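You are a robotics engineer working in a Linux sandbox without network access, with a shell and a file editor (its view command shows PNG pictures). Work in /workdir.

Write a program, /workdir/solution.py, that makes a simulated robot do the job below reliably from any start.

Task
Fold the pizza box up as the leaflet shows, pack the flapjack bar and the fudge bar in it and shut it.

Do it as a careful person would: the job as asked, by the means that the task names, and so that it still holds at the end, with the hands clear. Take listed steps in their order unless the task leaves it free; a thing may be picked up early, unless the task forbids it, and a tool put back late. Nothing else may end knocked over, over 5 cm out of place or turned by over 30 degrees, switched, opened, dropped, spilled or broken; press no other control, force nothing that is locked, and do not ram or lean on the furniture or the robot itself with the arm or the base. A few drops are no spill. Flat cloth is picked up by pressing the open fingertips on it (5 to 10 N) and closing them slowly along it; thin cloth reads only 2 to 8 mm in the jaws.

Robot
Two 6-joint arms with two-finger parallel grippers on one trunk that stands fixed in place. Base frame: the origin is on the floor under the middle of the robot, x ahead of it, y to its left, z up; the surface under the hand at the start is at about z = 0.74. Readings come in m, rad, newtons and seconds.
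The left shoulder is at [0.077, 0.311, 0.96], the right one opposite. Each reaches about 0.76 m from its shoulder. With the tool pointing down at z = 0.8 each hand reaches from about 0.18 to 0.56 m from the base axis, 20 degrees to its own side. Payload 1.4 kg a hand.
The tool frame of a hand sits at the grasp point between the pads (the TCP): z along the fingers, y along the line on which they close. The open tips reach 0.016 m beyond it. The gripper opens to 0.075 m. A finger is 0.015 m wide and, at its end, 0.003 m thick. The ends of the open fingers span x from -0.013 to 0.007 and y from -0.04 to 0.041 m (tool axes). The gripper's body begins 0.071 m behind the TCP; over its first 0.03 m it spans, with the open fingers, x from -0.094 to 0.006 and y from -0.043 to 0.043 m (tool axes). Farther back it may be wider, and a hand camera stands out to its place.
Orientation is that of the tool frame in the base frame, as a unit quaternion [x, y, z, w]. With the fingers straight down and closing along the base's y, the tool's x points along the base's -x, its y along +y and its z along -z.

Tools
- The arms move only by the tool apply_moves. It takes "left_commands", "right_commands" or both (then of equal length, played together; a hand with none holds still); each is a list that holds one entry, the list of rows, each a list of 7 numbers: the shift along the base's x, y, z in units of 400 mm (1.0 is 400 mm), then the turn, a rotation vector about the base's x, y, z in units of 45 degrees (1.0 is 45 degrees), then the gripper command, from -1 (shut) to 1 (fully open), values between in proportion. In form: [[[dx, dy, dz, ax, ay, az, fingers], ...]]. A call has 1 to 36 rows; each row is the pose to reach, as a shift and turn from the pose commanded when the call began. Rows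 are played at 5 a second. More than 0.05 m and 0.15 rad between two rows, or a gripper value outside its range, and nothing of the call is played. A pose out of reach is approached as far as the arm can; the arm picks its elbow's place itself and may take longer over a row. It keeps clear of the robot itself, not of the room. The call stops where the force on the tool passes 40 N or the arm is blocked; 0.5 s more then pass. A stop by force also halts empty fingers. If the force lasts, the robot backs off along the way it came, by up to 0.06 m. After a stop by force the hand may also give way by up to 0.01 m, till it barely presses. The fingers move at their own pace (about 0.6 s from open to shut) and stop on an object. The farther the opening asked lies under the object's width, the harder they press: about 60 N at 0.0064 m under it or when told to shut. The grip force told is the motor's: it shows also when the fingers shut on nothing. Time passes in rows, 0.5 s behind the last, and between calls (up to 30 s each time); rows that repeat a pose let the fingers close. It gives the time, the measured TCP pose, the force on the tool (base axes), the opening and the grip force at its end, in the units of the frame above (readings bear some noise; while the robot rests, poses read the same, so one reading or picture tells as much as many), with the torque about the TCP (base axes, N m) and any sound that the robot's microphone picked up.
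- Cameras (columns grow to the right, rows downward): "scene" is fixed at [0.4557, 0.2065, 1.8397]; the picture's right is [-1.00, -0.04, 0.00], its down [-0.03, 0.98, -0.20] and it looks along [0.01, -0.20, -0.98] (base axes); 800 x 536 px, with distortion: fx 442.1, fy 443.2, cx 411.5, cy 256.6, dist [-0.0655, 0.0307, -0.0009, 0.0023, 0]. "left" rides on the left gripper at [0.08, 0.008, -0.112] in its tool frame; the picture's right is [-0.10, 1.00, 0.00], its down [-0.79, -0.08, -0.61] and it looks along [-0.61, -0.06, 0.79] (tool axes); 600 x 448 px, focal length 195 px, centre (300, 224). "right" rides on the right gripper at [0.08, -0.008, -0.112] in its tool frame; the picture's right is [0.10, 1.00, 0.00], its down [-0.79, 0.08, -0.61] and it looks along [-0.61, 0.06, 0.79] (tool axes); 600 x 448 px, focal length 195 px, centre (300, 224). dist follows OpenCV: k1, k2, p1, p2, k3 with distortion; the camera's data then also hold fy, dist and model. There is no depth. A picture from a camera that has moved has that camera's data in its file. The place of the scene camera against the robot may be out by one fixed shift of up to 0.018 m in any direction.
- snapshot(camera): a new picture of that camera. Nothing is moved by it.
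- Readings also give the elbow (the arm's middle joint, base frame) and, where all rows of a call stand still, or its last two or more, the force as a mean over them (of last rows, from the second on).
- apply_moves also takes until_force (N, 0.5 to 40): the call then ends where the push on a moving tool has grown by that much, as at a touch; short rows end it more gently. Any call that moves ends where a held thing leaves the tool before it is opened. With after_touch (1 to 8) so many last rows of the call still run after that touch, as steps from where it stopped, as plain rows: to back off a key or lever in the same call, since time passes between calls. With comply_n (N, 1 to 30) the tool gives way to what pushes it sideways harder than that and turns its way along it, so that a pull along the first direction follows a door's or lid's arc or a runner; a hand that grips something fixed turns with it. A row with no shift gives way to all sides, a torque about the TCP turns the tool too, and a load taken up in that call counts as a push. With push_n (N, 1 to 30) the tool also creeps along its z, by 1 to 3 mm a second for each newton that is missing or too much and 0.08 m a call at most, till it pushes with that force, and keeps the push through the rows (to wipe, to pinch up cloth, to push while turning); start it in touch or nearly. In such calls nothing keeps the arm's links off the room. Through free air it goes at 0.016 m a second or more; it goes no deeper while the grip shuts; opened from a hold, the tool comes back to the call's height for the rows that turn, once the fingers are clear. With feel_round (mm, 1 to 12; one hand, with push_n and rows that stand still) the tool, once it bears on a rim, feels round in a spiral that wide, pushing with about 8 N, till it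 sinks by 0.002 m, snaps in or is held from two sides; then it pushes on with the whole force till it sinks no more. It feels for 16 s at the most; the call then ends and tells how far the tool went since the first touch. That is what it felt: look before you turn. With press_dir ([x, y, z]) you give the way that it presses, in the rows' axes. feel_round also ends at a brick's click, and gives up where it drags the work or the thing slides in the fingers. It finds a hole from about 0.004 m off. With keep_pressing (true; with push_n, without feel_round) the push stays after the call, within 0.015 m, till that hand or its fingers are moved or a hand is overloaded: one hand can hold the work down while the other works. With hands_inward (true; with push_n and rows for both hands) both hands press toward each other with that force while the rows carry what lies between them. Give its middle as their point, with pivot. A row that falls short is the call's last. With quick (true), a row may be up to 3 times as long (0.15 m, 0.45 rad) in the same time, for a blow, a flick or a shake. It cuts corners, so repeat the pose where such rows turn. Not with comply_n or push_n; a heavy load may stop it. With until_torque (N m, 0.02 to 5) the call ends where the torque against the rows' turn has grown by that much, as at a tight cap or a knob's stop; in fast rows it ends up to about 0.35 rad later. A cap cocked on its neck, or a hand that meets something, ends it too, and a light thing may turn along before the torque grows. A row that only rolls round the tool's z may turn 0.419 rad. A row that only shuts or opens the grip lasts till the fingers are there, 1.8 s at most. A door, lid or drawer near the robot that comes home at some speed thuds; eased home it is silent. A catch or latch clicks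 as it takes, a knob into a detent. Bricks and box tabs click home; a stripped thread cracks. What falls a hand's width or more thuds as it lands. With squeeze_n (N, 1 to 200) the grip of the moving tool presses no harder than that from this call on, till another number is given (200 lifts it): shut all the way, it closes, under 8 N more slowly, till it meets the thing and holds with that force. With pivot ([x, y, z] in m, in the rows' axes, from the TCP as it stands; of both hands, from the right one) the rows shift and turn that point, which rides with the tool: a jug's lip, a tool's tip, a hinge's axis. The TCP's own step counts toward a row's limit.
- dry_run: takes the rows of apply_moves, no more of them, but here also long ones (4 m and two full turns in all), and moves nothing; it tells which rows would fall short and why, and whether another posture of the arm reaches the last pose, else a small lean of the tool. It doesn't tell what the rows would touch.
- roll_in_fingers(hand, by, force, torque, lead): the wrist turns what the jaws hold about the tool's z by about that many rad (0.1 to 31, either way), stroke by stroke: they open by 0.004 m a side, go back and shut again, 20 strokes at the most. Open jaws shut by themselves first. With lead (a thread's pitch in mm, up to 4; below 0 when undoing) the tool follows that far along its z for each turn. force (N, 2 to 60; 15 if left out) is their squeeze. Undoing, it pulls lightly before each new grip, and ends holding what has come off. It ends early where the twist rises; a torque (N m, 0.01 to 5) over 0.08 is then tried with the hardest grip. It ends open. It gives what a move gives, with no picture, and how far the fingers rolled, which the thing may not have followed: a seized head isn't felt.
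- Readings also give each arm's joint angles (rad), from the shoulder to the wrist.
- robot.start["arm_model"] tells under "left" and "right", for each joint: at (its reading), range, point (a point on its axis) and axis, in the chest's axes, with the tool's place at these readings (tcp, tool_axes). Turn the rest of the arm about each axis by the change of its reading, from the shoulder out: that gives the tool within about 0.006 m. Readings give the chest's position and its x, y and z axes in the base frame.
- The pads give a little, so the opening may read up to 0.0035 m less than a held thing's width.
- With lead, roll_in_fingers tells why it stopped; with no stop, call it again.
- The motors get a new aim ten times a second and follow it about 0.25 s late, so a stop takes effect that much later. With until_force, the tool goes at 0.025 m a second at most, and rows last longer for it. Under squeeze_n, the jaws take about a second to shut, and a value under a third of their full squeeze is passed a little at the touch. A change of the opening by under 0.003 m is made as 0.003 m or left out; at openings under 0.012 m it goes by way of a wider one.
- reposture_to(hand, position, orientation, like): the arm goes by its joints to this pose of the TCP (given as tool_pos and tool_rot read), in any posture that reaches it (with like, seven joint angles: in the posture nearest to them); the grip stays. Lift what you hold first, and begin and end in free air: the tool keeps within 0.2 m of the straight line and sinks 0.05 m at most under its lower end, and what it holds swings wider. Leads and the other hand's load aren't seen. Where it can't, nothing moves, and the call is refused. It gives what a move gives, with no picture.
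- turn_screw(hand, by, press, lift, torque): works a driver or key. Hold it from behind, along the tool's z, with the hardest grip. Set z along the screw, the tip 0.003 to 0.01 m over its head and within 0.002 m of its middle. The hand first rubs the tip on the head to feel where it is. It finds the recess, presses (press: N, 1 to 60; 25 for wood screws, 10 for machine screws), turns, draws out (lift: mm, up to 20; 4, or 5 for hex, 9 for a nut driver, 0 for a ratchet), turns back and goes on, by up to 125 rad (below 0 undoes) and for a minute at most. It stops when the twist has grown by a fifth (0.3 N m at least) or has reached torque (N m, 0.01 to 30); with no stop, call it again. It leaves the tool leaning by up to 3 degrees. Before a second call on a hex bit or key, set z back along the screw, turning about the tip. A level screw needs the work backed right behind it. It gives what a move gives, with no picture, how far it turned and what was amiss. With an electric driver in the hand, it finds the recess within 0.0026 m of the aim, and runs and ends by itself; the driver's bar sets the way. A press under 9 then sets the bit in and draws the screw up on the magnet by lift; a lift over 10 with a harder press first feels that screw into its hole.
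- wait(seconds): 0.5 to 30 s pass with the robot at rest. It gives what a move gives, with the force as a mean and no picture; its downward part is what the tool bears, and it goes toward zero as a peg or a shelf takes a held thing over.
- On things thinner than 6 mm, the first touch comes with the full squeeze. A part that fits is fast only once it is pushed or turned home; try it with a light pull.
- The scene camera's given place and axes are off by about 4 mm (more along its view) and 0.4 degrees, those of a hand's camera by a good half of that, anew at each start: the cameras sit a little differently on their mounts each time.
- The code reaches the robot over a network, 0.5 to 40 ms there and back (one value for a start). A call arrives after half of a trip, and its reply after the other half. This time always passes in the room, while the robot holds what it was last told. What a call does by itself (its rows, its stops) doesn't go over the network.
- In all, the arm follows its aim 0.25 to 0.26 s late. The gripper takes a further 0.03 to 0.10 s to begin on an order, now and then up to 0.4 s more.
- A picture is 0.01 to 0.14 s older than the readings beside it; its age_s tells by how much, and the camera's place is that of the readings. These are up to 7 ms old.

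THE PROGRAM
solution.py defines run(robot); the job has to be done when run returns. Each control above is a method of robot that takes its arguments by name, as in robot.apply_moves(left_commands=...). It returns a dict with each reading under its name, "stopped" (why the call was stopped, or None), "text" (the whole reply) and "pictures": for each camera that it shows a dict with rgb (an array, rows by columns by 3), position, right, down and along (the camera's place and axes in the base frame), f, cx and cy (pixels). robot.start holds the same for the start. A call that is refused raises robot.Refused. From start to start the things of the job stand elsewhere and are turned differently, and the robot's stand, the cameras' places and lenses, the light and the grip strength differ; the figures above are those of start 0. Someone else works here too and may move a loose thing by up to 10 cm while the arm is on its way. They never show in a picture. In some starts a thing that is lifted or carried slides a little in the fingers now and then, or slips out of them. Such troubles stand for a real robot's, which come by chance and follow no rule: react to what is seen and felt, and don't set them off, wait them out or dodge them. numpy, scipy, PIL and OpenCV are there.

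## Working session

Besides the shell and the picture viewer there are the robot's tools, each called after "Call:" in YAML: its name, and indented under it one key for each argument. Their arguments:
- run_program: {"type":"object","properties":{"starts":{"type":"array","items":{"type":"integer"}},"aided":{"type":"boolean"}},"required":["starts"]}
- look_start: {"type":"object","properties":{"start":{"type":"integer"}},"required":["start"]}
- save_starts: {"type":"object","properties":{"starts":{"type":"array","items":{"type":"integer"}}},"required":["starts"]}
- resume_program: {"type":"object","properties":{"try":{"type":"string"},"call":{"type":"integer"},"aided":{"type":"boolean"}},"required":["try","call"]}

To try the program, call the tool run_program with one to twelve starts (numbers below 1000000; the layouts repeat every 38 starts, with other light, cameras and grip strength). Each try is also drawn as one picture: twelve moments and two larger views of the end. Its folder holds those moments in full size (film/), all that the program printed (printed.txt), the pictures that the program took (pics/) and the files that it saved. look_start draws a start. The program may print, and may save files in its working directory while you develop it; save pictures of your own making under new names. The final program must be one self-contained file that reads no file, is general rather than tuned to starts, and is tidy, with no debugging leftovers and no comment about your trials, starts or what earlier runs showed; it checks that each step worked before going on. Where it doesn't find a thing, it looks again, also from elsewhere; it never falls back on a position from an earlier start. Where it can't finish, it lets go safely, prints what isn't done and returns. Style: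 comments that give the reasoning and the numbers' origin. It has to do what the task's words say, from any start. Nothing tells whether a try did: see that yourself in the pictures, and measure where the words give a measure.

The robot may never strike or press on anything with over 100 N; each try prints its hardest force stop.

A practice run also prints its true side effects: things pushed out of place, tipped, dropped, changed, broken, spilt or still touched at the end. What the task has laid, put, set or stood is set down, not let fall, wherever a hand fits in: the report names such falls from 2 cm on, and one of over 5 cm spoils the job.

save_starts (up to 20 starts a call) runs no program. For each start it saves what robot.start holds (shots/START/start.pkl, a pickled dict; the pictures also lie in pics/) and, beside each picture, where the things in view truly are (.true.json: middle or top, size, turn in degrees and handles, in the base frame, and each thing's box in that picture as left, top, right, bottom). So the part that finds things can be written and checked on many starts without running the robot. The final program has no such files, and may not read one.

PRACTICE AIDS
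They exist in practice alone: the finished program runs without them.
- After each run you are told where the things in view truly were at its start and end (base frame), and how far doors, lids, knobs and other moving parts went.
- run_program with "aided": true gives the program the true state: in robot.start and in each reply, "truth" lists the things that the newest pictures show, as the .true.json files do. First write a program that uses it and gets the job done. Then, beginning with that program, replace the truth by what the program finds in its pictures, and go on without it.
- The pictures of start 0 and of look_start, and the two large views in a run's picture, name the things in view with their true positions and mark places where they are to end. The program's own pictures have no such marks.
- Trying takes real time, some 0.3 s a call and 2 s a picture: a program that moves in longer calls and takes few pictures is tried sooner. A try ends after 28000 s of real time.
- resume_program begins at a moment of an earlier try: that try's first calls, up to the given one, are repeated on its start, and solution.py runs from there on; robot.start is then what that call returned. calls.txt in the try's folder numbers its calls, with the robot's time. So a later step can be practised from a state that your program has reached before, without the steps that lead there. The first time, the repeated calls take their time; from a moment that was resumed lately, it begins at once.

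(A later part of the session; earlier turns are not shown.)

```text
truly, at the start (base frame, m): pizza box middle [0.406, -0.162, 0.741], turned 153.0 degrees; flapjack bar middle [0.417, 0.118, 0.748], turned -122.0 degrees; pizza box inside top [0.405, -0.164, 0.743], turned 153.0 degrees; fudge bar middle [0.642, 0.001, 0.748], turned -149.0 degrees; pizza box back wall middle [0.352, -0.268, 0.741], turned to -0.0 degrees (shut 90.0, open 0.0); pizza box left back ear middle [0.453, -0.318, 0.741], turned to 0.0 degrees (shut 90.0, open 0.0); pizza box right front ear middle [0.358, -0.007, 0.741], turned to -0.0 degrees (shut 90.0, open 0.0); pizza box lid middle [0.301, -0.369, 0.741], turned to 0.0 degrees (shut 90.0, open 0.0); pizza box right back ear middle [0.252, -0.216, 0.741], turned to 0.0 degrees (shut 90.0, open 0.0); pizza box left lid wing middle [0.391, -0.418, 0.741], turned to 0.0 degrees (shut 90.0, open 0.0); pizza box left side middle [0.507, -0.214, 0.741], turned to 0.0 degrees (shut 90.0, open 0.0); pizza box right lid wing middle [0.208, -0.325, 0.741], turned to 0.0 degrees (shut 90.0, open 0.0); leaflet middle [0.538, -0.464, 0.873], turned -132.0 degrees; pizza box inner wall middle [0.486, -0.004, 0.741], turned to -0.0 degrees (shut 90.0, open 0.0); pizza box right side middle [0.305, -0.111, 0.741], turned to 0.0 degrees (shut 90.0, open 0.0); pizza box wall top middle [0.473, -0.03, 0.741], turned to -0.0 degrees (shut 90.0, open 0.0)
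truly, at the end (base frame, m): pizza box middle [0.448, -0.005, 0.741], turned 172.0 degrees; flapjack bar middle [0.452, 0.027, 0.751], turned 171.0 degrees; pizza box inside top [0.448, -0.007, 0.743], turned 172.0 degrees; fudge bar middle [0.448, -0.043, 0.751], turned 172.0 degrees; leaflet middle [0.538, -0.465, 0.873], turned -132.0 degrees; pizza box right back ear middle [0.379, -0.084, 0.768], turned to 90.2 degrees (shut 90.0, open 0.0); pizza box back wall middle [0.435, -0.096, 0.768], turned to 88.8 degrees (shut 90.0, open 0.0); pizza box wall top middle [0.46, 0.083, 0.795], turned to 78.3 degrees (shut 90.0, open 0.0); pizza box front wall middle [0.461, 0.086, 0.768], turned to 89.6 degrees (shut 90.0, open 0.0); pizza box inner wall middle [0.46, 0.079, 0.77], turned to 100.8 degrees (shut 90.0, open 0.0); pizza box lid flap middle [0.459, 0.075, 0.766], turned to 86.6 degrees (shut 90.0, open 0.0); pizza box right side middle [0.362, 0.007, 0.768], turned to 89.6 degrees (shut 90.0, open 0.0); pizza box right lid wing middle [0.366, 0.003, 0.77], turned to 88.1 degrees (shut 90.0, open 0.0)
truly, parts that move: pizza box back wall turns from 90 (shut) to 0 (open) degrees: -0 at the start, -0.8 to 90.5 on the way, 88.8 at the end; pizza box left back ear turns from 90 (shut) to 0 (open) degrees: 0 at the start, -12 to 171.7 on the way, 91.2 at the end; pizza box right front ear turns from 90 (shut) to 0 (open) degrees: -0 at the start, -10.7 to 157.2 on the way, 89.6 at the end; pizza box lid turns from 90 (shut) to 0 (open) degrees: 0 at the start, -5.5 to 93.4 on the way, 93.4 at the end; pizza box right back ear turns from 90 (shut) to 0 (open) degrees: 0 at the start, -10.7 to 159.7 on the way, 90.2 at the end; pizza box left lid wing turns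 from 90 (shut) to 0 (open) degrees: 0 at the start, 0 to 155.5 on the way, 88.1 at the end; pizza box left side turns from 90 (shut) to 0 (open) degrees: 0 at the start, 0 to 140.4 on the way, 89.6 at the end; pizza box right lid wing turns from 90 (shut) to 0 (open) degrees: 0 at the start, 0 to 151 on the way, 88.1 at the end
The box is folded, packed and shut.

start 76: the program ran to its end; ended at 1446 s after 627 calls; force stops 0; side effects: none; picture: runs/100_start76/film.png
truly, at the start (base frame, m): pizza box middle [0.442, -0.146, 0.741], turned 143.0 degrees; flapjack bar middle [0.533, 0.101, 0.748], turned 121.0 degrees; pizza box inside top [0.441, -0.148, 0.743], turned 143.0 degrees; fudge bar middle [0.609, 0.224, 0.748], turned 173.0 degrees; pizza box back wall middle [0.37, -0.24, 0.741], turned to -0.0 degrees (shut 90.0, open 0.0); pizza box right back ear middle [0.281, -0.171, 0.741], turned to 0.0 degrees (shut 90.0, open 0.0); pizza box right side middle [0.352, -0.077, 0.741], turned to 0.0 degrees (shut 90.0, open 0.0); pizza box lid middle [0.301, -0.33, 0.741], turned to 0.0 degrees (shut 90.0, open 0.0); pizza box right lid wing middle [0.218, -0.27, 0.741], turned to 0.0 degrees (shut 90.0, open 0.0); pizza box left back ear middle [0.46, -0.308, 0.741], turned to 0.0 degrees (shut 90.0, open 0.0); pizza box left side middle [0.532, -0.215, 0.741], turned to 0.0 degrees (shut 90.0, open 0.0); pizza box left lid wing middle [0.381, -0.395, 0.741], turned to 0.0 degrees (shut 90.0, open 0.0); pizza box front wall middle [0.514, -0.052, 0.741], turned to -0.0 degrees (shut 90.0, open 0.0); pizza box right front ear middle [0.424, 0.016, 0.741], turned to -0.0 degrees (shut 90.0, open 0.0); pizza box lid flap middle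 [0.235, -0.416, 0.741], turned to 0.0 degrees (shut 90.0, open 0.0); pizza box wall top middle [0.532, -0.029, 0.741], turned to -0.0 degrees (shut 90.0, open 0.0)
truly, at the end (base frame, m): pizza box middle [0.439, 0.02, 0.741], turned -179.0 degrees; flapjack bar middle [0.44, 0.052, 0.751], turned 179.0 degrees; pizza box inside top [0.439, 0.018, 0.743], turned -179.0 degrees; fudge bar middle [0.441, -0.016, 0.751], turned -179.0 degrees; leaflet middle [0.591, -0.428, 0.873], turned -138.0 degrees; pizza box wall top middle [0.438, 0.108, 0.795], turned to 79.7 degrees (shut 90.0, open 0.0); pizza box front wall middle [0.438, 0.111, 0.768], turned to 89.6 degrees (shut 90.0, open 0.0); pizza box inner wall middle [0.438, 0.104, 0.77], turned to 99.4 degrees (shut 90.0, open 0.0); pizza box lid flap middle [0.438, 0.1, 0.767], turned to 86.6 degrees (shut 90.0, open 0.0); pizza box right back ear middle [0.383, -0.066, 0.768], turned to 96.0 degrees (shut 90.0, open 0.0); pizza box back wall middle [0.44, -0.073, 0.768], turned to 88.5 degrees (shut 90.0, open 0.0); pizza box right side middle [0.353, 0.019, 0.768], turned to 89.8 degrees (shut 90.0, open 0.0); pizza box right lid wing middle [0.357, 0.015, 0.771], turned to 90.1 degrees (shut 90.0, open 0.0); pizza box lid middle [0.439, 0.013, 0.792], turned to 93.3 degrees (shut 90.0, open 0.0)
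truly, parts that move: pizza box back wall turns from 90 (shut) to 0 (open) degrees: -0 at the start, -2.1 to 90.6 on the way, 88.5 at the end; pizza box right back ear turns from 90 (shut) to 0 (open) degrees: 0 at the start, -27 to 170.6 on the way, 96 at the end; pizza box right side turns from 90 (shut) to 0 (open) degrees: 0 at the start, 0 to 146.1 on the way, 89.8 at the end; pizza box lid turns from 90 (shut) to 0 (open) degrees: 0 at the start, -6.6 to 93.3 on the way, 93.3 at the end; pizza box right lid wing turns from 90 (shut) to 0 (open) degrees: 0 at the start, 0 to 158.7 on the way, 90.1 at the end; pizza box left back ear turns from 90 (shut) to 0 (open) degrees: 0 at the start, -13.2 to 164 on the way, 91.7 at the end; pizza box left side turns from 90 (shut) to 0 (open) degrees: 0 at the start, 0 to 141 on the way, 89.6 at the end; pizza box left lid wing turns from 90 (shut) to 0 (open) degrees: 0 at the start, 0 to 151.1 on the way, 88.5 at the end
The box is folded, packed and shut.

start 77: the program ran to its end; ended at 1272 s after 551 calls; force stops 1, the hardest at 40 N; side effects: none; picture: runs/100_start77/film.png
truly, at the start (base frame, m): pizza box middle [0.388, -0.151, 0.741], turned 156.0 degrees; flapjack bar middle [0.337, 0.07, 0.748], turned -144.0 degrees; pizza box inside top [0.388, -0.152, 0.743], turned 156.0 degrees; fudge bar middle [0.563, 0.134, 0.748], turned 123.0 degrees; pizza box back wall middle [0.34, -0.259, 0.741], turned to -0.0 degrees (shut 90.0, open 0.0); pizza box right side middle [0.285, -0.104, 0.741], turned to 0.0 degrees (shut 90.0, open 0.0); pizza box right back ear middle [0.237, -0.212, 0.741], turned to 0.0 degrees (shut 90.0, open 0.0); pizza box left side middle [0.492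, -0.197, 0.741], turned to -0.0 degrees (shut 90.0, open 0.0); pizza box left back ear middle [0.443, -0.304, 0.741], turned to 0.0 degrees (shut 90.0, open 0.0); pizza box front wall middle [0.437, -0.043, 0.741], turned to -0.0 degrees (shut 90.0, open 0.0); pizza box right front ear middle [0.333, 0.003, 0.741], turned to -0.0 degrees (shut 90.0, open 0.0); pizza box lid middle [0.294, -0.362, 0.741], turned to 0.0 degrees (shut 90.0, open 0.0); pizza box wall top middle [0.449, -0.015, 0.741], turned to -0.0 degrees (shut 90.0, open 0.0); pizza box right lid wing middle [0.199, -0.323, 0.741], turned to 0.0 degrees (shut 90.0, open 0.0); pizza box left front ear middle [0.54, -0.09, 0.741], turned to -0.0 degrees (shut 90.0, open 0.0); pizza box inner wall middle [0.461, 0.012, 0.741], turned to -0.0 degrees (shut 90.0, open 0.0)
truly, at the end (base frame, m): pizza box middle [0.442, 0.001, 0.741], turned 179.0 degrees; flapjack bar middle [0.442, -0.034, 0.751], turned 179.0 degrees; pizza box inside top [0.442, -0.001, 0.743], turned 179.0 degrees; fudge bar middle [0.444, 0.033, 0.751], turned 177.0 degrees; pizza box right back ear middle [0.383, -0.085, 0.768], turned to 90.8 degrees (shut 90.0, open 0.0); pizza box wall top middle [0.444, 0.09, 0.795], turned to 80.1 degrees (shut 90.0, open 0.0); pizza box back wall middle [0.44, -0.091, 0.768], turned to 89.9 degrees (shut 90.0, open 0.0); pizza box front wall middle [0.444, 0.093, 0.768], turned to 89.6 degrees (shut 90.0, open 0.0); pizza box inner wall middle [0.444, 0.086, 0.77], turned to 99.0 degrees (shut 90.0, open 0.0); pizza box lid flap middle [0.444, 0.082, 0.766], turned to 87.9 degrees (shut 90.0, open 0.0); pizza box right side middle [0.355, 0.003, 0.768], turned to 89.5 degrees (shut 90.0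, open 0.0); pizza box right lid wing middle [0.36, 0.001, 0.77], turned to 89.4 degrees (shut 90.0, open 0.0)
truly, parts that move: pizza box back wall turns from 90 (shut) to 0 (open) degrees: -0 at the start, -0.1 to 90.5 on the way, 89.9 at the end; pizza box right side turns from 90 (shut) to 0 (open) degrees: 0 at the start, 0 to 142.8 on the way, 89.5 at the end; pizza box right back ear turns from 90 (shut) to 0 (open) degrees: 0 at the start, -14.1 to 168.6 on the way, 90.8 at the end; pizza box left side turns from 90 (shut) to 0 (open) degrees: -0 at the start, -0 to 140.2 on the way, 89.5 at the end; pizza box left back ear turns from 90 (shut) to 0 (open) degrees: 0 at the start, -8.9 to 161.6 on the way, 89.6 at the end; pizza box front wall turns from 90 (shut) to 0 (open) degrees: -0 at the start, -1 to 91 on the way, 89.6 at the end; pizza box right front ear turns from 90 (shut) to 0 (open) degrees: -0 at the start, -13.8 to 149.9 on the way, 89.6 at the end; pizza box lid turns from 90 (shut) to 0 (open) degrees: 0 at the start, -4.6 to 92.3 on the way, 92.3 at the end
The box is folded, packed and shut.

start 78: the program ran to its end; ended at 1377 s after 604 calls; force stops 1, the hardest at 40 N; side effects: none; picture: runs/100_start78/film.png
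truly, at the start (base frame, m): pizza box middle [0.393, -0.017, 0.741], turned 131.0 degrees; flapjack bar middle [0.594, 0.215, 0.748], turned -124.0 degrees; pizza box inside top [0.392, -0.018, 0.743], turned 131.0 degrees; fudge bar middle [0.683, 0.07, 0.748], turned 73.0 degrees; pizza box right front ear middle [0.407, 0.146, 0.741], turned to -0.0 degrees (shut 90.0, open 0.0); pizza box right side middle [0.318, 0.068, 0.741], turned to -0.0 degrees (shut 90.0, open 0.0); pizza box wall top middle [0.504, 0.081, 0.741], turned to -0.0 degrees (shut 90.0, open 0.0); pizza box front wall middle [0.482, 0.061, 0.741], turned to -0.0 degrees (shut 90.0, open 0.0); pizza box inner wall middle [0.526, 0.101, 0.741], turned to -0.0 degrees (shut 90.0, open 0.0); pizza box left lid wing middle [0.284, -0.249, 0.741], turned to 0.0 degrees (shut 90.0, open 0.0); pizza box right back ear middle [0.23, -0.009, 0.741], turned to 0.0 degrees (shut 90.0, open 0.0); pizza box left front ear middle [0.556, -0.024, 0.741], turned to -0.0 degrees (shut 90.0, open 0.0); pizza box lid flap middle [0.138, -0.241, 0.741], turned to 0.0 degrees (shut 90.0, open 0.0); pizza box back wall middle [0.304, -0.095, 0.741], turned to -0.0 degrees (shut 90.0, open 0.0); pizza box left side middle [0.467, -0.102, 0.741], turned to -0.0 degrees (shut 90.0, open 0.0); pizza box lid middle [0.219, -0.169, 0.741], turned to 0.0 degrees (shut 90.0, open 0.0)
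truly, at the end (base frame, m): pizza box middle [0.436, 0.015, 0.741], turned 179.0 degrees; flapjack bar middle [0.437, -0.02, 0.751], turned 179.0 degrees; pizza box inside top [0.436, 0.013, 0.743], turned 179.0 degrees; fudge bar middle [0.433, 0.047, 0.751], turned -1.0 degrees; pizza box wall top middle [0.437, 0.103, 0.795], turned to 86.0 degrees (shut 90.0, open 0.0); pizza box front wall middle [0.437, 0.107, 0.768], turned to 89.5 degrees (shut 90.0, open 0.0); pizza box inner wall middle [0.437, 0.099, 0.769], turned to 93.2 degrees (shut 90.0, open 0.0); pizza box right back ear middle [0.377, -0.072, 0.768], turned to 90.8 degrees (shut 90.0, open 0.0); pizza box lid flap middle [0.437, 0.095, 0.766], turned to 86.4 degrees (shut 90.0, open 0.0); pizza box back wall middle [0.434, -0.078, 0.768], turned to 88.6 degrees (shut 90.0, open 0.0); leaflet middle [0.644, -0.385, 0.873], turned -147.0 degrees; pizza box right side middle [0.349, 0.016, 0.768], turned to 89.6 degrees (shut 90.0, open 0.0); pizza box right lid wing middle [0.353, 0.012, 0.77], turned to 88.3 degrees (shut 90.0, open 0.0); pizza box lid middle [0.436, 0.008, 0.791], turned to 93.5 degrees (shut 90.0, open 0.0)
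truly, parts that move: pizza box right front ear turns from 90 (shut) to 0 (open) degrees: -0 at the start, -10.9 to 151.8 on the way, 89.6 at the end; pizza box right side turns from 90 (shut) to 0 (open) degrees: -0 at the start, -0 to 139.9 on the way, 89.6 at the end; pizza box wall top turns from 90 (shut) to 0 (open) degrees: -0 at the start, -0 to 87.6 on the way, 86 at the end; pizza box front wall turns from 90 (shut) to 0 (open) degrees: -0 at the start, -0.5 to 92.6 on the way, 89.5 at the end; pizza box inner wall turns from 90 (shut) to 0 (open) degrees: -0 at the start, -0 to 122.6 on the way, 93.2 at the end; pizza box left lid wing turns from 90 (shut) to 0 (open) degrees: 0 at the start, 0 to 154.5 on the way, 88.1 at the end; pizza box right back ear turns from 90 (shut) to 0 (open) degrees: 0 at the start, -10.9 to 162.1 on the way, 90.8 at the end; pizza box left front ear turns from 90 (shut) to 0 (open) degrees: -0 at the start, -16.5 to 143.6 on the way, 89.6 at the end
The box is folded, packed and shut.

start 79: the program ran to its end; ended at 1300 s after 599 calls; force stops 8, the hardest at 49 N; side effects: none; picture: runs/100_start79/film.png
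truly, at the start (base frame, m): pizza box middle [0.504, -0.237, 0.741], turned 149.0 degrees; flapjack bar middle [0.592, 0.11, 0.748], turned -95.0 degrees; pizza box inside top [0.503, -0.238, 0.743], turned 149.0 degrees; fudge bar middle [0.674, 0.019, 0.748], turned -139.0 degrees; pizza box lid flap middle [0.331, -0.529, 0.741], turned to 0.0 degrees (shut 90.0, open 0.0); pizza box lid middle [0.386, -0.436, 0.741], turned to 0.0 degrees (shut 90.0, open 0.0); pizza box right lid wing middle [0.296, -0.386, 0.741], turned to 0.0 degrees (shut 90.0, open 0.0); pizza box left lid wing middle [0.473, -0.491, 0.741], turned to 0.0 degrees (shut 90.0, open 0.0); pizza box back wall middle [0.444, -0.338, 0.741], turned to -0.0 degrees (shut 90.0, open 0.0); pizza box right back ear middle [0.347, -0.28, 0.741], turned to 0.0 degrees (shut 90.0, open 0.0); pizza box left back ear middle [0.541, -0.395, 0.741], turned to 0.0 degrees (shut 90.0, open 0.0); damson jam jar middle [0.322, -0.944, 0.787], turned -121.0 degrees; lemon curd jar middle [0.244, -0.993, 0.787], turned -155.0 degrees
truly, at the end (base frame, m): pizza box middle [0.438, -0.006, 0.741], turned 180.0 degrees; flapjack bar middle [0.473, -0.006, 0.751], turned -90.0 degrees; fudge bar middle [0.403, -0.018, 0.751], turned 91.0 degrees; pizza box right back ear middle [0.38, -0.093, 0.768], turned to 93.5 degrees (shut 90.0, open 0.0); pizza box wall top middle [0.438, 0.082, 0.795], turned to 79.5 degrees (shut 90.0, open 0.0); pizza box back wall middle [0.438, -0.098, 0.768], turned to 89.9 degrees (shut 90.0, open 0.0); pizza box front wall middle [0.438, 0.086, 0.768], turned to 89.6 degrees (shut 90.0, open 0.0); pizza box inner wall middle [0.438, 0.078, 0.77], turned to 99.6 degrees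 (shut 90.0, open 0.0); pizza box lid flap middle [0.438, 0.075, 0.766], turned to 87.9 degrees (shut 90.0, open 0.0); pizza box right lid wing middle [0.355, -0.009, 0.77], turned to 89.3 degrees (shut 90.0, open 0.0); pizza box right side middle [0.351, -0.006, 0.768], turned to 89.6 degrees (shut 90.0, open 0.0)
truly, parts that move: pizza box lid flap turns from 90 (shut) to 0 (open) degrees: 0 at the start, 0 to 122.4 on the way, 87.9 at the end; pizza box lid turns from 90 (shut) to 0 (open) degrees: 0 at the start, -4.3 to 92.3 on the way, 92.3 at the end; pizza box right lid wing turns from 90 (shut) to 0 (open) degrees: 0 at the start, 0 to 158 on the way, 89.3 at the end; pizza box left lid wing turns from 90 (shut) to 0 (open) degrees: 0 at the start, 0 to 153.6 on the way, 88.1 at the end; pizza box back wall turns from 90 (shut) to 0 (open) degrees: -0 at the start, -1.2 to 90.5 on the way, 89.9 at the end; pizza box right back ear turns from 90 (shut) to 0 (open) degrees: 0 at the start, -14.8 to 162.6 on the way, 93.5 at the end; pizza box left back ear turns from 90 (shut) to 0 (open) degrees: 0 at the start, -7.5 to 165.1 on the way, 89.6 at the end; pizza box right side turns from 90 (shut) to 0 (open) degrees: 0 at the start, 0 to 141.8 on the way, 89.6 at the end
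The box is folded, packed and shut.

start 80: the program ran to its end; ended at 1525 s after 686 calls; force stops 1, the hardest at 40 N; side effects: none; picture: runs/100_start80/film.png
truly, at the start (base frame, m): pizza box middle [0.464, -0.081, 0.741], turned 112.0 degrees; flapjack bar middle [0.65, 0.298, 0.748], turned -121.0 degrees; pizza box inside top [0.463, -0.082, 0.743], turned 112.0 degrees; fudge bar middle [0.669, 0.141, 0.748], turned -150.0 degrees; pizza box back wall middle [0.355, -0.126, 0.741], turned to -0.0 degrees (shut 90.0, open 0.0); pizza box lid middle [0.25, -0.169, 0.741], turned to 0.0 degrees (shut 90.0, open 0.0); pizza box right back ear middle [0.313, -0.021, 0.741], turned to 0.0 degrees (shut 90.0, open 0.0); pizza box right lid wing middle [0.208, -0.075, 0.741], turned to 0.0 degrees (shut 90.0, open 0.0); pizza box left back ear middle [0.398, -0.23, 0.741], turned to 0.0 degrees (shut 90.0, open 0.0); pizza box left lid wing middle [0.286, -0.265, 0.741], turned to 0.0 degrees (shut 90.0, open 0.0); pizza box lid flap middle [0.15, -0.21, 0.741], turned to 0.0 degrees (shut 90.0, open 0.0); pizza box right side middle [0.422, 0.023, 0.741], turned to 0.0 degrees (shut 90.0, open 0.0); pizza box left side middle [0.507, -0.186, 0.741], turned to 0.0 degrees (shut 90.0, open 0.0); pizza box front wall middle [0.574, -0.037, 0.741], turned to -0.0 degrees (shut 90.0, open 0.0); pizza box right front ear middle [0.53, 0.068, 0.741], turned to -0.0 degrees (shut 90.0, open 0.0); pizza box left front ear middle [0.616, -0.142, 0.741], turned to -0.0 degrees (shut 90.0, open 0.0)
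truly, at the end (base frame, m): pizza box middle [0.451, 0.02, 0.741], turned 171.0 degrees; flapjack bar middle [0.441, -0.018, 0.751], turned 171.0 degrees; fudge bar middle [0.454, 0.052, 0.751], turned 170.0 degrees; pizza box wall top middle [0.465, 0.107, 0.795], turned to 80.0 degrees (shut 90.0, open 0.0); pizza box front wall middle [0.466, 0.11, 0.768], turned to 89.6 degrees (shut 90.0, open 0.0); pizza box inner wall middle [0.465, 0.103, 0.77], turned to 99.1 degrees (shut 90.0, open 0.0); pizza box lid flap middle [0.464, 0.099, 0.769], turned to 87.3 degrees (shut 90.0, open 0.0); pizza box right back ear middle [0.382, -0.056, 0.768], turned to 96.2 degrees (shut 90.0, open 0.0); leaflet middle [0.64, -0.336, 0.873], turned -138.0 degrees; pizza box right side middle [0.366, 0.033, 0.768], turned to 89.8 degrees (shut 90.0, open 0.0); pizza box back wall middle [0.437, -0.072, 0.768], turned to 88.4 degrees (shut 90.0, open 0.0); pizza box right lid wing middle [0.37, 0.029, 0.772], turned to 90.8 degrees (shut 90.0, open 0.0); pizza box lid middle [0.45, 0.013, 0.793], turned to 92.6 degrees (shut 90.0, open 0.0)
truly, parts that move: pizza box back wall turns from 90 (shut) to 0 (open) degrees: -0 at the start, -0.4 to 90.5 on the way, 88.4 at the end; pizza box lid turns from 90 (shut) to 0 (open) degrees: 0 at the start, -4.1 to 92.6 on the way, 92.6 at the end; pizza box right back ear turns from 90 (shut) to 0 (open) degrees: 0 at the start, -9 to 167.1 on the way, 96.2 at the end; pizza box right lid wing turns from 90 (shut) to 0 (open) degrees: 0 at the start, 0 to 156.5 on the way, 90.8 at the end; pizza box left back ear turns from 90 (shut) to 0 (open) degrees: 0 at the start, -15.6 to 163.9 on the way, 89.5 at the end; pizza box left lid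 wing turns from 90 (shut) to 0 (open) degrees: 0 at the start, 0 to 150.7 on the way, 88 at the end; pizza box lid flap turns from 90 (shut) to 0 (open) degrees: 0 at the start, 0 to 137.1 on the way, 87.3 at the end; pizza box right side turns from 90 (shut) to 0 (open) degrees: 0 at the start, 0 to 139 on the way, 89.8 at the end
The box is folded, packed and shut.

start 81: the program ran to its end; ended at 1410 s after 612 calls; force stops 2, the hardest at 40 N; side effects: none; picture: runs/100_start81/film.png
truly, at the start (base frame, m): pizza box middle [0.483, -0.13, 0.741], turned 142.0 degrees; flapjack bar middle [0.45, 0.16, 0.748], turned -120.0 degrees; pizza box inside top [0.482, -0.131, 0.743], turned 142.0 degrees; fudge bar middle [0.621, 0.15, 0.748], turned 104.0 degrees; pizza box lid flap middle [0.274, -0.397, 0.741], turned to 0.0 degrees (shut 90.0, open 0.0); pizza box left lid wing middle [0.419, -0.378, 0.741], turned to 0.0 degrees (shut 90.0, open 0.0); pizza box lid middle [0.341, -0.312, 0.741], turned to 0.0 degrees (shut 90.0, open 0.0); pizza box right lid wing middle [0.257, -0.251, 0.741], turned to 0.0 degrees (shut 90.0, open 0.0); pizza box left back ear middle [0.5, -0.292, 0.741], turned to 0.0 degrees (shut 90.0, open 0.0); pizza box back wall middle [0.41, -0.223, 0.741], turned to -0.0 degrees (shut 90.0, open 0.0); pizza box right back ear middle [0.322, -0.153, 0.741], turned to 0.0 degrees (shut 90.0, open 0.0)
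truly, at the end (base frame, m): pizza box middle [0.446, 0.004, 0.741], turned -180.0 degrees; flapjack bar middle [0.408, 0.007, 0.751], turned 93.0 degrees; pizza box inside top [0.446, 0.002, 0.743], turned -180.0 degrees; fudge bar middle [0.479, -0.004, 0.751], turned 90.0 degrees; pizza box right back ear middle [0.389, -0.084, 0.768], turned to 90.5 degrees (shut 90.0, open 0.0); pizza box wall top middle [0.445, 0.092, 0.795], turned to 80.0 degrees (shut 90.0, open 0.0); pizza box back wall middle [0.446, -0.089, 0.768], turned to 88.2 degrees (shut 90.0, open 0.0); pizza box front wall middle [0.445, 0.096, 0.768], turned to 89.6 degrees (shut 90.0, open 0.0); pizza box inner wall middle [0.445, 0.089, 0.77], turned to 99.1 degrees (shut 90.0, open 0.0); pizza box lid flap middle [0.445, 0.084, 0.766], turned to 85.9 degrees (shut 90.0, open 0.0); pizza box right lid wing middle [0.364, 0.0, 0.77], turned to 89.9 degrees (shut 90.0, open 0.0); pizza box right side middle [0.359, 0.004, 0.768], turned to 89.6 degrees (shut 90.0, open 0.0)
truly, parts that move: pizza box lid flap turns from 90 (shut) to 0 (open) degrees: 0 at the start, 0 to 121.5 on the way, 85.9 at the end; pizza box left lid wing turns from 90 (shut) to 0 (open) degrees: 0 at the start, 0 to 155.2 on the way, 88.1 at the end; pizza box lid turns from 90 (shut) to 0 (open) degrees: 0 at the start, -4 to 94.3 on the way, 94 at the end; pizza box right lid wing turns from 90 (shut) to 0 (open) degrees: 0 at the start, 0 to 152.6 on the way, 89.9 at the end; pizza box left back ear turns from 90 (shut) to 0 (open) degrees: 0 at the start, -11.3 to 169.7 on the way, 90.4 at the end; pizza box back wall turns from 90 (shut) to 0 (open) degrees: -0 at the start, -1 to 90.6 on the way, 88.2 at the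 end; pizza box right back ear turns from 90 (shut) to 0 (open) degrees: 0 at the start, -12.3 to 163.1 on the way, 90.5 at the end; pizza box right side turns from 90 (shut) to 0 (open) degrees: 0 at the start, 0 to 140.6 on the way, 89.6 at the end
The box is folded, packed and shut.

start 82: the program ran to its end; ended at 1325 s after 580 calls; force stops 2, the hardest at 40 N; side effects: none; picture: runs/100_start82/film.png
truly, at the start (base frame, m): pizza box middle [0.507, -0.208, 0.741], turned -151.0 degrees; flapjack bar middle [0.42, 0.098, 0.748], turned 2.0 degrees; pizza box inside top [0.508, -0.21, 0.743], turned -151.0 degrees; fudge bar middle [0.494, 0.229, 0.748], turned -23.0 degrees; pizza box right front ear middle [0.351, -0.16, 0.741], turned to -0.0 degrees (shut 90.0, open 0.0); pizza box right side middle [0.408, -0.263, 0.741], turned to 0.0 degrees (shut 90.0, open 0.0); pizza box front wall middle [0.45, -0.105, 0.741], turned to -0.0 degrees (shut 90.0, open 0.0); pizza box wall top middle [0.435, -0.079, 0.741], turned to -0.0 degrees (shut 90.0, open 0.0); pizza box inner wall middle [0.421, -0.053, 0.741], turned to -0.0 degrees (shut 90.0, open 0.0); pizza box right back ear middle [0.465, -0.366, 0.741], turned to 0.0 degrees (shut 90.0, open 0.0); pizza box back wall middle [0.565, -0.312, 0.741], turned to -0.0 degrees (shut 90.0, open 0.0); pizza box left front ear middle [0.549, -0.051, 0.741], turned to -0.0 degrees (shut 90.0, open 0.0); pizza box left side middle [0.606, -0.153, 0.741], turned to 0.0 degrees (shut 90.0, open 0.0); pizza box right lid wing middle [0.531, -0.463, 0.741], turned to 0.0 degrees (shut 90.0, open 0.0); pizza box left back ear middle [0.663, -0.256, 0.741], turned to 0.0 degrees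 (shut 90.0, open 0.0); pizza box lid middle [0.619, -0.41, 0.741], turned to 0.0 degrees (shut 90.0, open 0.0)
truly, at the end (base frame, m): pizza box middle [0.464, -0.019, 0.741], turned -179.0 degrees; flapjack bar middle [0.431, -0.028, 0.751], turned -90.0 degrees; pizza box inside top [0.464, -0.02, 0.743], turned -179.0 degrees; fudge bar middle [0.497, -0.023, 0.751], turned -90.0 degrees; pizza box right back ear middle [0.407, -0.102, 0.768], turned to 100.5 degrees (shut 90.0, open 0.0); pizza box back wall middle [0.465, -0.11, 0.768], turned to 89.5 degrees (shut 90.0, open 0.0); pizza box wall top middle [0.463, 0.07, 0.795], turned to 79.2 degrees (shut 90.0, open 0.0); pizza box front wall middle [0.463, 0.073, 0.768], turned to 89.6 degrees (shut 90.0, open 0.0); pizza box inner wall middle [0.463, 0.066, 0.77], turned to 99.9 degrees (shut 90.0, open 0.0); pizza box lid flap middle [0.463, 0.062, 0.766], turned to 87.5 degrees (shut 90.0, open 0.0); pizza box right lid wing middle [0.381, -0.022, 0.77], turned to 88.6 degrees (shut 90.0, open 0.0); pizza box right side middle [0.377, -0.019, 0.768], turned to 89.9 degrees (shut 90.0, open 0.0)
truly, parts that move: pizza box right front ear turns from 90 (shut) to 0 (open) degrees: -0 at the start, -13 to 149.3 on the way, 89.6 at the end; pizza box right side turns from 90 (shut) to 0 (open) degrees: 0 at the start, 0 to 140.9 on the way, 89.9 at the end; pizza box front wall turns from 90 (shut) to 0 (open) degrees: -0 at the start, -0.1 to 92.1 on the way, 89.6 at the end; pizza box wall top turns from 90 (shut) to 0 (open) degrees: -0 at the start, -0.2 to 80.8 on the way, 79.2 at the end; pizza box inner wall turns from 90 (shut) to 0 (open) degrees: -0 at the start, -0.1 to 126.7 on the way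, 99.9 at the end; pizza box right back ear turns from 90 (shut) to 0 (open) degrees: 0 at the start, -12.9 to 172 on the way, 100.5 at the end; pizza box back wall turns from 90 (shut) to 0 (open) degrees: -0 at the start, -1 to 90.5 on the way, 89.5 at the end; pizza box left front ear turns from 90 (shut) to 0 (open) degrees: -0 at the start, -11.3 to 143.8 on the way, 89.6 at the end
The box is folded, packed and shut.

start 84: the program ran to its end; ended at 1636 s after 733 calls; force stops 0; side effects: none; picture: runs/100_start84/film.png
truly, at the start (base frame, m): pizza box middle [0.397, -0.204, 0.741], turned 140.0 degrees; flapjack bar middle [0.618, -0.024, 0.748], turned 30.0 degrees; pizza box inside top [0.396, -0.205, 0.743], turned 140.0 degrees; fudge bar middle [0.673, 0.123, 0.748], turned -129.0 degrees; pizza box lid flap middle [0.178, -0.463, 0.741], turned to 0.0 degrees (shut 90.0, open 0.0); pizza box left lid wing middle [0.324, -0.449, 0.741], turned to 0.0 degrees (shut 90.0, open 0.0); pizza box lid middle [0.248, -0.38, 0.741], turned to 0.0 degrees (shut 90.0, open 0.0); pizza box right lid wing middle [0.167, -0.316, 0.741], turned to 0.0 degrees (shut 90.0, open 0.0); pizza box left back ear middle [0.407, -0.366, 0.741], turned to 0.0 degrees (shut 90.0, open 0.0); pizza box back wall middle [0.321, -0.294, 0.741], turned to -0.0 degrees (shut 90.0, open 0.0); leaflet middle [0.538, -0.521, 0.873], turned -145.0 degrees; pizza box right back ear middle [0.235, -0.22, 0.741], turned to 0.0 degrees (shut 90.0, open 0.0); pizza box left side middle [0.484, -0.277, 0.741], turned to 0.0 degrees (shut 90.0, open 0.0)
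truly, at the end (base frame, m): pizza box middle [0.456, -0.004, 0.741], turned -180.0 degrees; flapjack bar middle [0.458, -0.041, 0.751], turned 0.0 degrees; pizza box inside top [0.456, -0.006, 0.743], turned -180.0 degrees; fudge bar middle [0.468, 0.026, 0.751], turned 178.0 degrees; leaflet middle [0.538, -0.521, 0.873], turned -145.0 degrees; pizza box right back ear middle [0.399, -0.092, 0.768], turned to 91.0 degrees (shut 90.0, open 0.0); pizza box wall top middle [0.456, 0.084, 0.795], turned to 82.3 degrees (shut 90.0, open 0.0); pizza box back wall middle [0.456, -0.097, 0.768], turned to 88.7 degrees (shut 90.0, open 0.0); pizza box front wall middle [0.456, 0.087, 0.768], turned to 89.5 degrees (shut 90.0, open 0.0); pizza box inner wall middle [0.456, 0.08, 0.769], turned to 96.9 degrees (shut 90.0, open 0.0); pizza box lid flap middle [0.456, 0.076, 0.766], turned to 86.4 degrees (shut 90.0, open 0.0); pizza box right lid wing middle [0.374, -0.008, 0.77], turned to 89.4 degrees (shut 90.0, open 0.0); pizza box right side middle [0.369, -0.005, 0.768], turned to 89.6 degrees (shut 90.0, open 0.0)
truly, parts that move: pizza box lid flap turns from 90 (shut) to 0 (open) degrees: 0 at the start, -2.2 to 119.5 on the way, 86.4 at the end; pizza box left lid wing turns from 90 (shut) to 0 (open) degrees: 0 at the start, 0 to 153.6 on the way, 88.6 at the end; pizza box lid turns from 90 (shut) to 0 (open) degrees: 0 at the start, -3.9 to 93.9 on the way, 93.5 at the end; pizza box right lid wing turns from 90 (shut) to 0 (open) degrees: 0 at the start, 0 to 152.1 on the way, 89.4 at the end; pizza box left back ear turns from 90 (shut) to 0 (open) degrees: 0 at the start, -11.4 to 165.6 on the way, 91 at the end; pizza box back wall turns from 90 (shut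) to 0 (open) degrees: -0 at the start, -1 to 90.6 on the way, 88.7 at the end; pizza box right back ear turns from 90 (shut) to 0 (open) degrees: 0 at the start, -6.7 to 163.3 on the way, 91 at the end; pizza box left side turns from 90 (shut) to 0 (open) degrees: 0 at the start, 0 to 140.2 on the way, 89.6 at the end
The box is folded, packed and shut.
```

```bash
cd /workdir; for k in 65 72 74 67 76 77 78 79 80 81 82 84; do f=runs/100_start$k/out.txt; echo "== $k"; grep -E '^#' $f | sed -E 's/^#([a-z +-]*[a-z+-]) -?[0-9].*/\1/' | sort | uniq -c | awk '$1>2' | tr '\n' ';' | sed 's/  */ /g'; grep -E 'STUCK|FAIL|GIVE|^draw|refind|blocked|leaflet -?[0-4]$|leaflet -|^tow|seek|w[23][0-9]/0 \| $' $f | grep -vE '^    (d[0-9]|at|held|true|down|[0-9]|up|harder|catch|cover)' | cut -c1-90 | tr '\n' ';'; echo; done
```

```text
== 65
 3 crease side+;tow -inf;draw 7 left 7,-29,140,0,48,20,103;seek fudge 0.66 584,220,106 ;lift the flap only 12 leaflet 2;    in r -334,3,18 e 1,-1,-1 F -3,-2,-3 w36/0 | ;    in r -254,82,26 e 0,0,-1 F 0,0,3 w30/0 | ;
== 72
  v25r FAIL 0.25/57 ~side-=86 ;STUCK the box is not as expected;   !! row 1 (left hand): the arm was blocked (forearm on the other arm)|ose is now the mea;refind 0.94 416,-100,66 {'side-': (np.float64(66.40873509603334), 105), 'fear-': (np.float;    in r -254,84,27 e 0,2,-1 F 1,0,2 w30/0 | ;
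== 74
 3 lift inner;seek fudge 0.67 648,208,114 ;    in r -283,82,26 e 0,0,-1 F 1,0,2 w30/0 | ;
== 67
 3 crease side+;seek fudge 0.54 696,-188,16 ;pinch side- only 13 leaflet -3;true side+ only 12 leaflet -3;    in r -334,2,20 e -2,2,-2 F -3,-4,-3 w36/0 | ;    in r -254,83,25 e 0,1,-2 F 1,-1,2 w30/0 | ;
== 76
 3 clear away the flapjack; 3 lift inner;lift inner only 11 leaflet 3;true side- only 14 leaflet 4;    in r -334,2,19 e 1,0,0 F -2,-2,-1 w36/0 | ;    in r -282,83,28 e 1,1,1 F -1,0,2 w32/0 | ;
== 77
    in r -336,-1,19 e 0,-2,0 F -2,-2,-2 w35/0 | ;    in r -255,82,29 e 0,0,1 F 0,0,2 w30/0 | ;
== 78
 4 clear away the fudge;tow -inf;draw 1 left 7,-26,84,5,47,31,112;seek fudge 0.68 624,124,74 ;tow -inf;draw -1 left 7,6,72,0,36,13,-85;seek fudge 0.65 588,140,52 ;    in r -335,-30,17 e 0,0,-2 F -2,-2,-1 w36/0 | ;    in r -282,82,27 e 0,0,0 F 0,0,1 w32/0 | ;
== 79
 4 clear away the fudge;tow 7 right 561,51,17 1,-43,-46,0;seek fudge 0.64 568,52,18 ;seek fudge 0.64 712,296,18 ;true side+ only 14 leaflet -3;    in r -335,16,16 e 0,0,-3 F -4,-2,-3 w36/0 | ;    in r -283,82,27 e 0,0,-1 F -1,-1,2 w32/0 | ;
== 80
 6 pack the fudge;seek fudge 0.63 660,188,14 ;    in r -333,-34,21 e 1,1,1 F -3,-2,-2 w36/0 | ;    in r -280,81,26 e 3,-1,-1 F 1,1,1 w31/0 | ;    grip l 200,-178,16 e -2,-4,10 F 1,4,2 w30/0 | ;tow 7 left 582,201,-11 1,-37,-26,-10;seek fudge 0.65 588,192,166 ;
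== 81
 5 crease wing-;    in r -335,0,18 e 1,0,-1 F -3,-4,-3 w36/0 | ;    in r -283,83,27 e 0,1,0 F -1,-1,1 w30/0 | ;
== 82
    in r -331,2,15 e 3,0,-4 F 0,0,0 w36/0 | ;    in r -254,82,27 e -1,0,0 F -1,-1,1 w30/0 | ;
== 84
 3 clear away the fudge; 3 crease side+;tow -inf;draw 11 left 7,12,139,0,45,-19,-105;seek fudge 0.73 548,180,52 ;seek flapjack 0.69 648,-200,52 ;STUCK an arm cannot follow its way;    in r -335,5,19 e -1,1,-1 F -3,0,-1 w35/0 | ;    in r -282,82,27 e 0,0,-1 F -1,0,2 w30/0 | ;tow 7 right 611,-270,46 1,27,-44,0;
```

View /workdir/runs/100_start74/film.png

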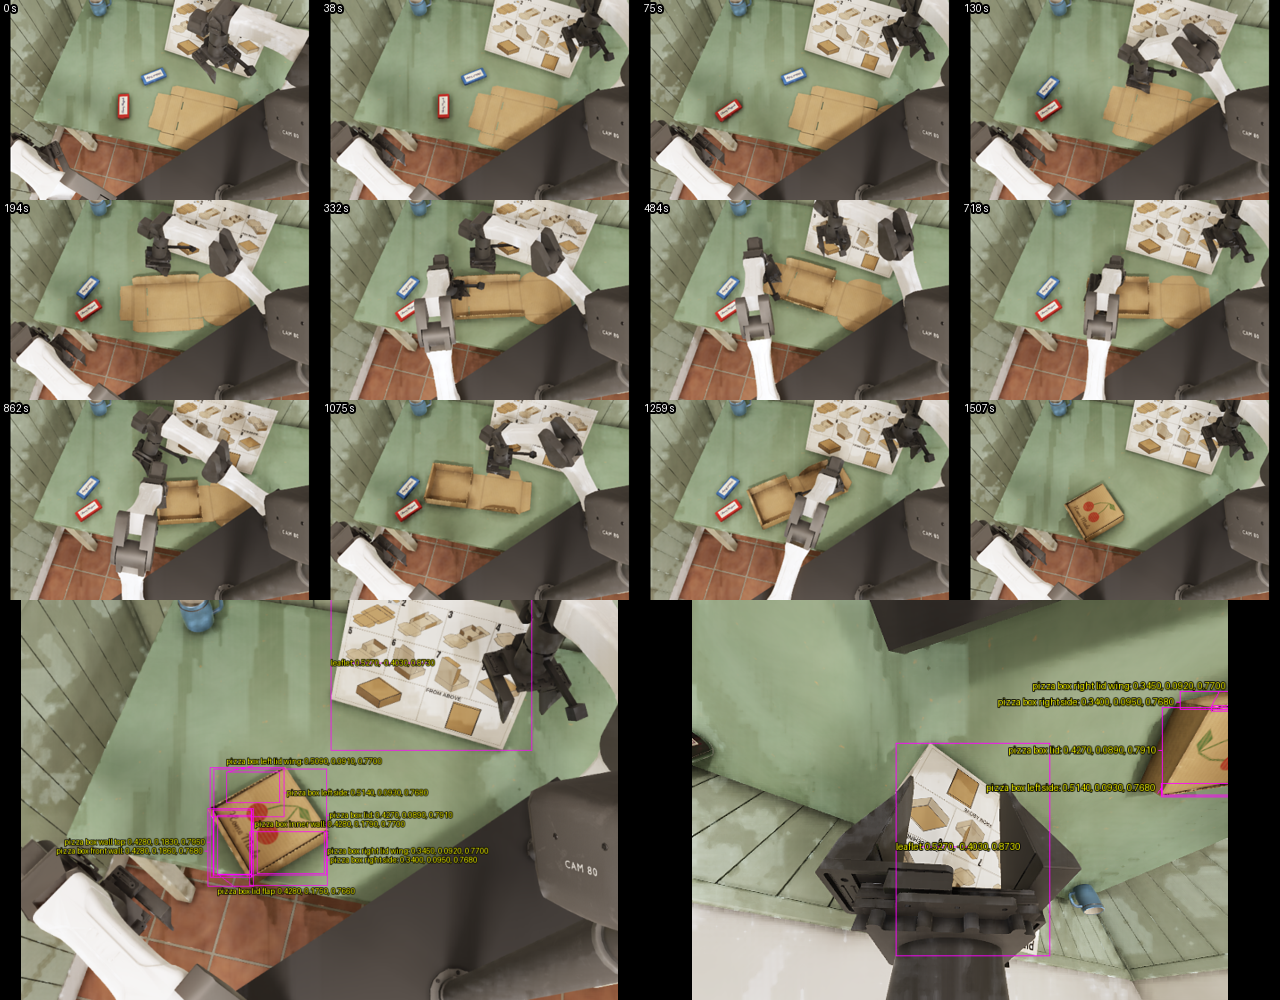

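```bash
cd /workdir && grep -A60 -m1 '^#pack the fudge' runs/100_start80/out.txt | cut -c1-110 | sed '/^#shut/,$d'; echo; grep -B12 -A12 'v25r FAIL' runs/100_start72/out.txt | cut -c1-170; echo; grep -B1 '!!' runs/100_start79/out.txt | cut -c1-130 | head -40
```

```text
#pack the fudge 0  t1317 cpu186
pack 3 32,0,90 8 left 1,-7,-37,7
bar 0.57 664,192,14 660,188,14 
    down l 199,-187,32 e -1,-8,17 F 1,8,4 w75/0 | 
    grip l 200,-178,16 e -2,-4,10 F 1,4,2 w30/0 | 
lack 17
bar 0.71 207,81,23 
@37 1331.9
#pack the fudge 0  t1332 cpu187
pack -10 32,0,90 -5 left 1,-8,-31,-9
tow 7 left 582,201,-11 1,-37,-26,-10
bar 0.58 652,124,16 660,132,14 
    down l 120,-153,16 e 1,1,3 F 0,4,3 w75/0 | 
    grip l 119,-154,15 e -1,1,1 F 0,-2,3 w48/6 | 
lack 0
    set l 199,-71,15 e -2,-4,2 F -1,-2,5 w48/8 | 
bar 0.58 10,-9,177 
seek fudge 0.65 588,192,166 
@38 1355.4
#pack the fudge 0  t1355 cpu194
pack 5 32,0,90 8 left -1,0,-19,-6
bar 0.65 592,192,166 588,192,166 
    down l 193,-114,14 e 0,1,2 F 0,1,4 w74/0 | 
    grip l 192,-118,13 e -1,0,4 F 0,4,3 w48/4 | 
lack 15
   !! row 4 (left hand): the held thing left the tool|ose 
bar 0.68 134,145,-5 
@39 1371.9
#pack the fudge 0  t1372 cpu195
pack 5 32,0,90 8 left -1,0,-17,-6
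bar 0.65 588,200,166 588,196,166 
    down l 199,-109,14 e -1,1,2 F -1,-3,3 w75/0 | 
    grip l 198,-113,13 e -2,-1,1 F 0,7,2 w48/4 | 
lack 18
   !! row 4 (left hand): the held thing left the tool|ose 
bar 0.65 126,149,-5 
@40 1384.3
#pack the fudge 0  t1384 cpu197
pack 6 32,0,90 8 left -1,0,-15,-6
bar 0.63 576,200,168 580,200,166 
    down l 197,-95,13 e -1,2,2 F 2,9,2 w75/0 | 
    grip l 198,-100,13 e -1,-2,0 F 0,-2,0 w49/3 | 
lack 18
   !! row 4 (left hand): the held thing left the tool|ose 
bar 0.64 114,152,-5 
@41 1397.8
#pack the fudge 0  t1398 cpu198
pack 6 32,0,90 8 left -1,1,-12,-5
bar 0.67 568,204,170 568,204,166 
    down l 200,-88,13 e 0,0,2 F 0,5,4 w75/0 | 
    grip l 200,-89,12 e 0,0,3 F 1,4,3 w48/7 | 
lack 17
  v125l  0.80/165 ~lid=-3 
    set l 31,3,15 e -1,2,2 F -1,0,3 w48/6 | 
bar 0.59 -1,1,3 
@42 1418.2

    16 l 23,55,26 e 0,0,0 F 0,6,13 w34/0 | 
    held l 23,54,25 e 0,-1,-1 F 0,5,13 w34/0 | 
  v21l  0.82/123 ~side+=89 fear+=-8 bear+=-7 
  v22l  0.91/128 ~ 
@10 256.9
#crease side- 11:r,-1,-41,0,-12 hold -68,3,0,25,25,7 t257 cpu38
  v23l  0.87/188 ~ 
    hold l -67,8,2 e 0,6,-1 F 4,7,21 w0/44 | 
  v24r  0.86/99 ~side-=71 
    at130 r -42,-69,28 e -1,-5,-6 F 2,-8,1 w34/1 | 
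    8 r -40,-61,21 e -2,-7,-5 F 0,-12,6 w34/4 | 
    held r -40,-60,20 e -2,-6,-6 F 1,-11,6 w34/4 | 
  v25r FAIL 0.25/57 ~side-=86 
STUCK the box is not as expected
   !!  ['left OOR: row 5 (row 5: the arm would meet the other arm; short by 0.005 m and 0.0 rad)', 'the right forearm leant on something, up to 9 N']
   !! row 1 (left hand): the arm was blocked (forearm on the other arm)|ose is now the measured one ['left OOR: row 1 (row 1: the arm would meet the other arm; short by 0
refind 0.94 416,-100,66 {'side-': (np.float64(66.40873509603334), 105), 'fear-': (np.float64(-5.995875440847541), np.float64(6.004124559152459)), 'bear-': (np.float64(-5.
  v26r none 0.88/213 ~side+=86 side-=82 
  v27r none 0.89/182 ~ 
  v28r  0.93/151 ~ 
@11 325.2
#crease side- 15:r,-1,-49,-1,-12 hold 61,20,0,5,-16,100 t325 cpu47
  v29l  0.95/173 ~B418,-99,66 
    hold l 63,25,1 e 0,7,-2 F 0,4,19 w0/42 | 
  v30r  0.83/140 ~ 

  v6r  0.91/104 ~ 
   !! row 9 (right hand):  limit at 47 N (the readings ar 
   !! row 5 (right hand):  limit at 49 N (the readings ar 
   !! row 4 (right hand):  limit at 44 N (the readings ar 
--
  v7r  0.93/117 ~B506,-229,60 
   !! row 8 (right hand):  limit at 46 N (the readings ar 
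   !! row 4 (right hand):  limit at 43 N (the readings ar 
   !! row 4 (right hand):  limit at 45 N (the readings ar 
--
  v8r  0.89/113 ~ 
   !! row 11 (right hand):  limit at 42 N (the readings a 
--
    catch r -52,-106,-3 e 1,6,-1 F 0,-2,26 w54/16 | 
   !! row 16 (right hand): the held thing left the tool|o 
--
  v21r  0.95/162 ~side-=30 B424,-113,75 
   !! row 2 (right hand): the held thing left the tool|os 
--
  v42r  0.89/199 ~ 
   !! row 2 (right hand):  limit at 40 N (the readings ar 
--
    30 r 81,-46,47 e -7,3,-7 F -2,2,28 w1/0 | 
   !!  ['heard: click, click']
```

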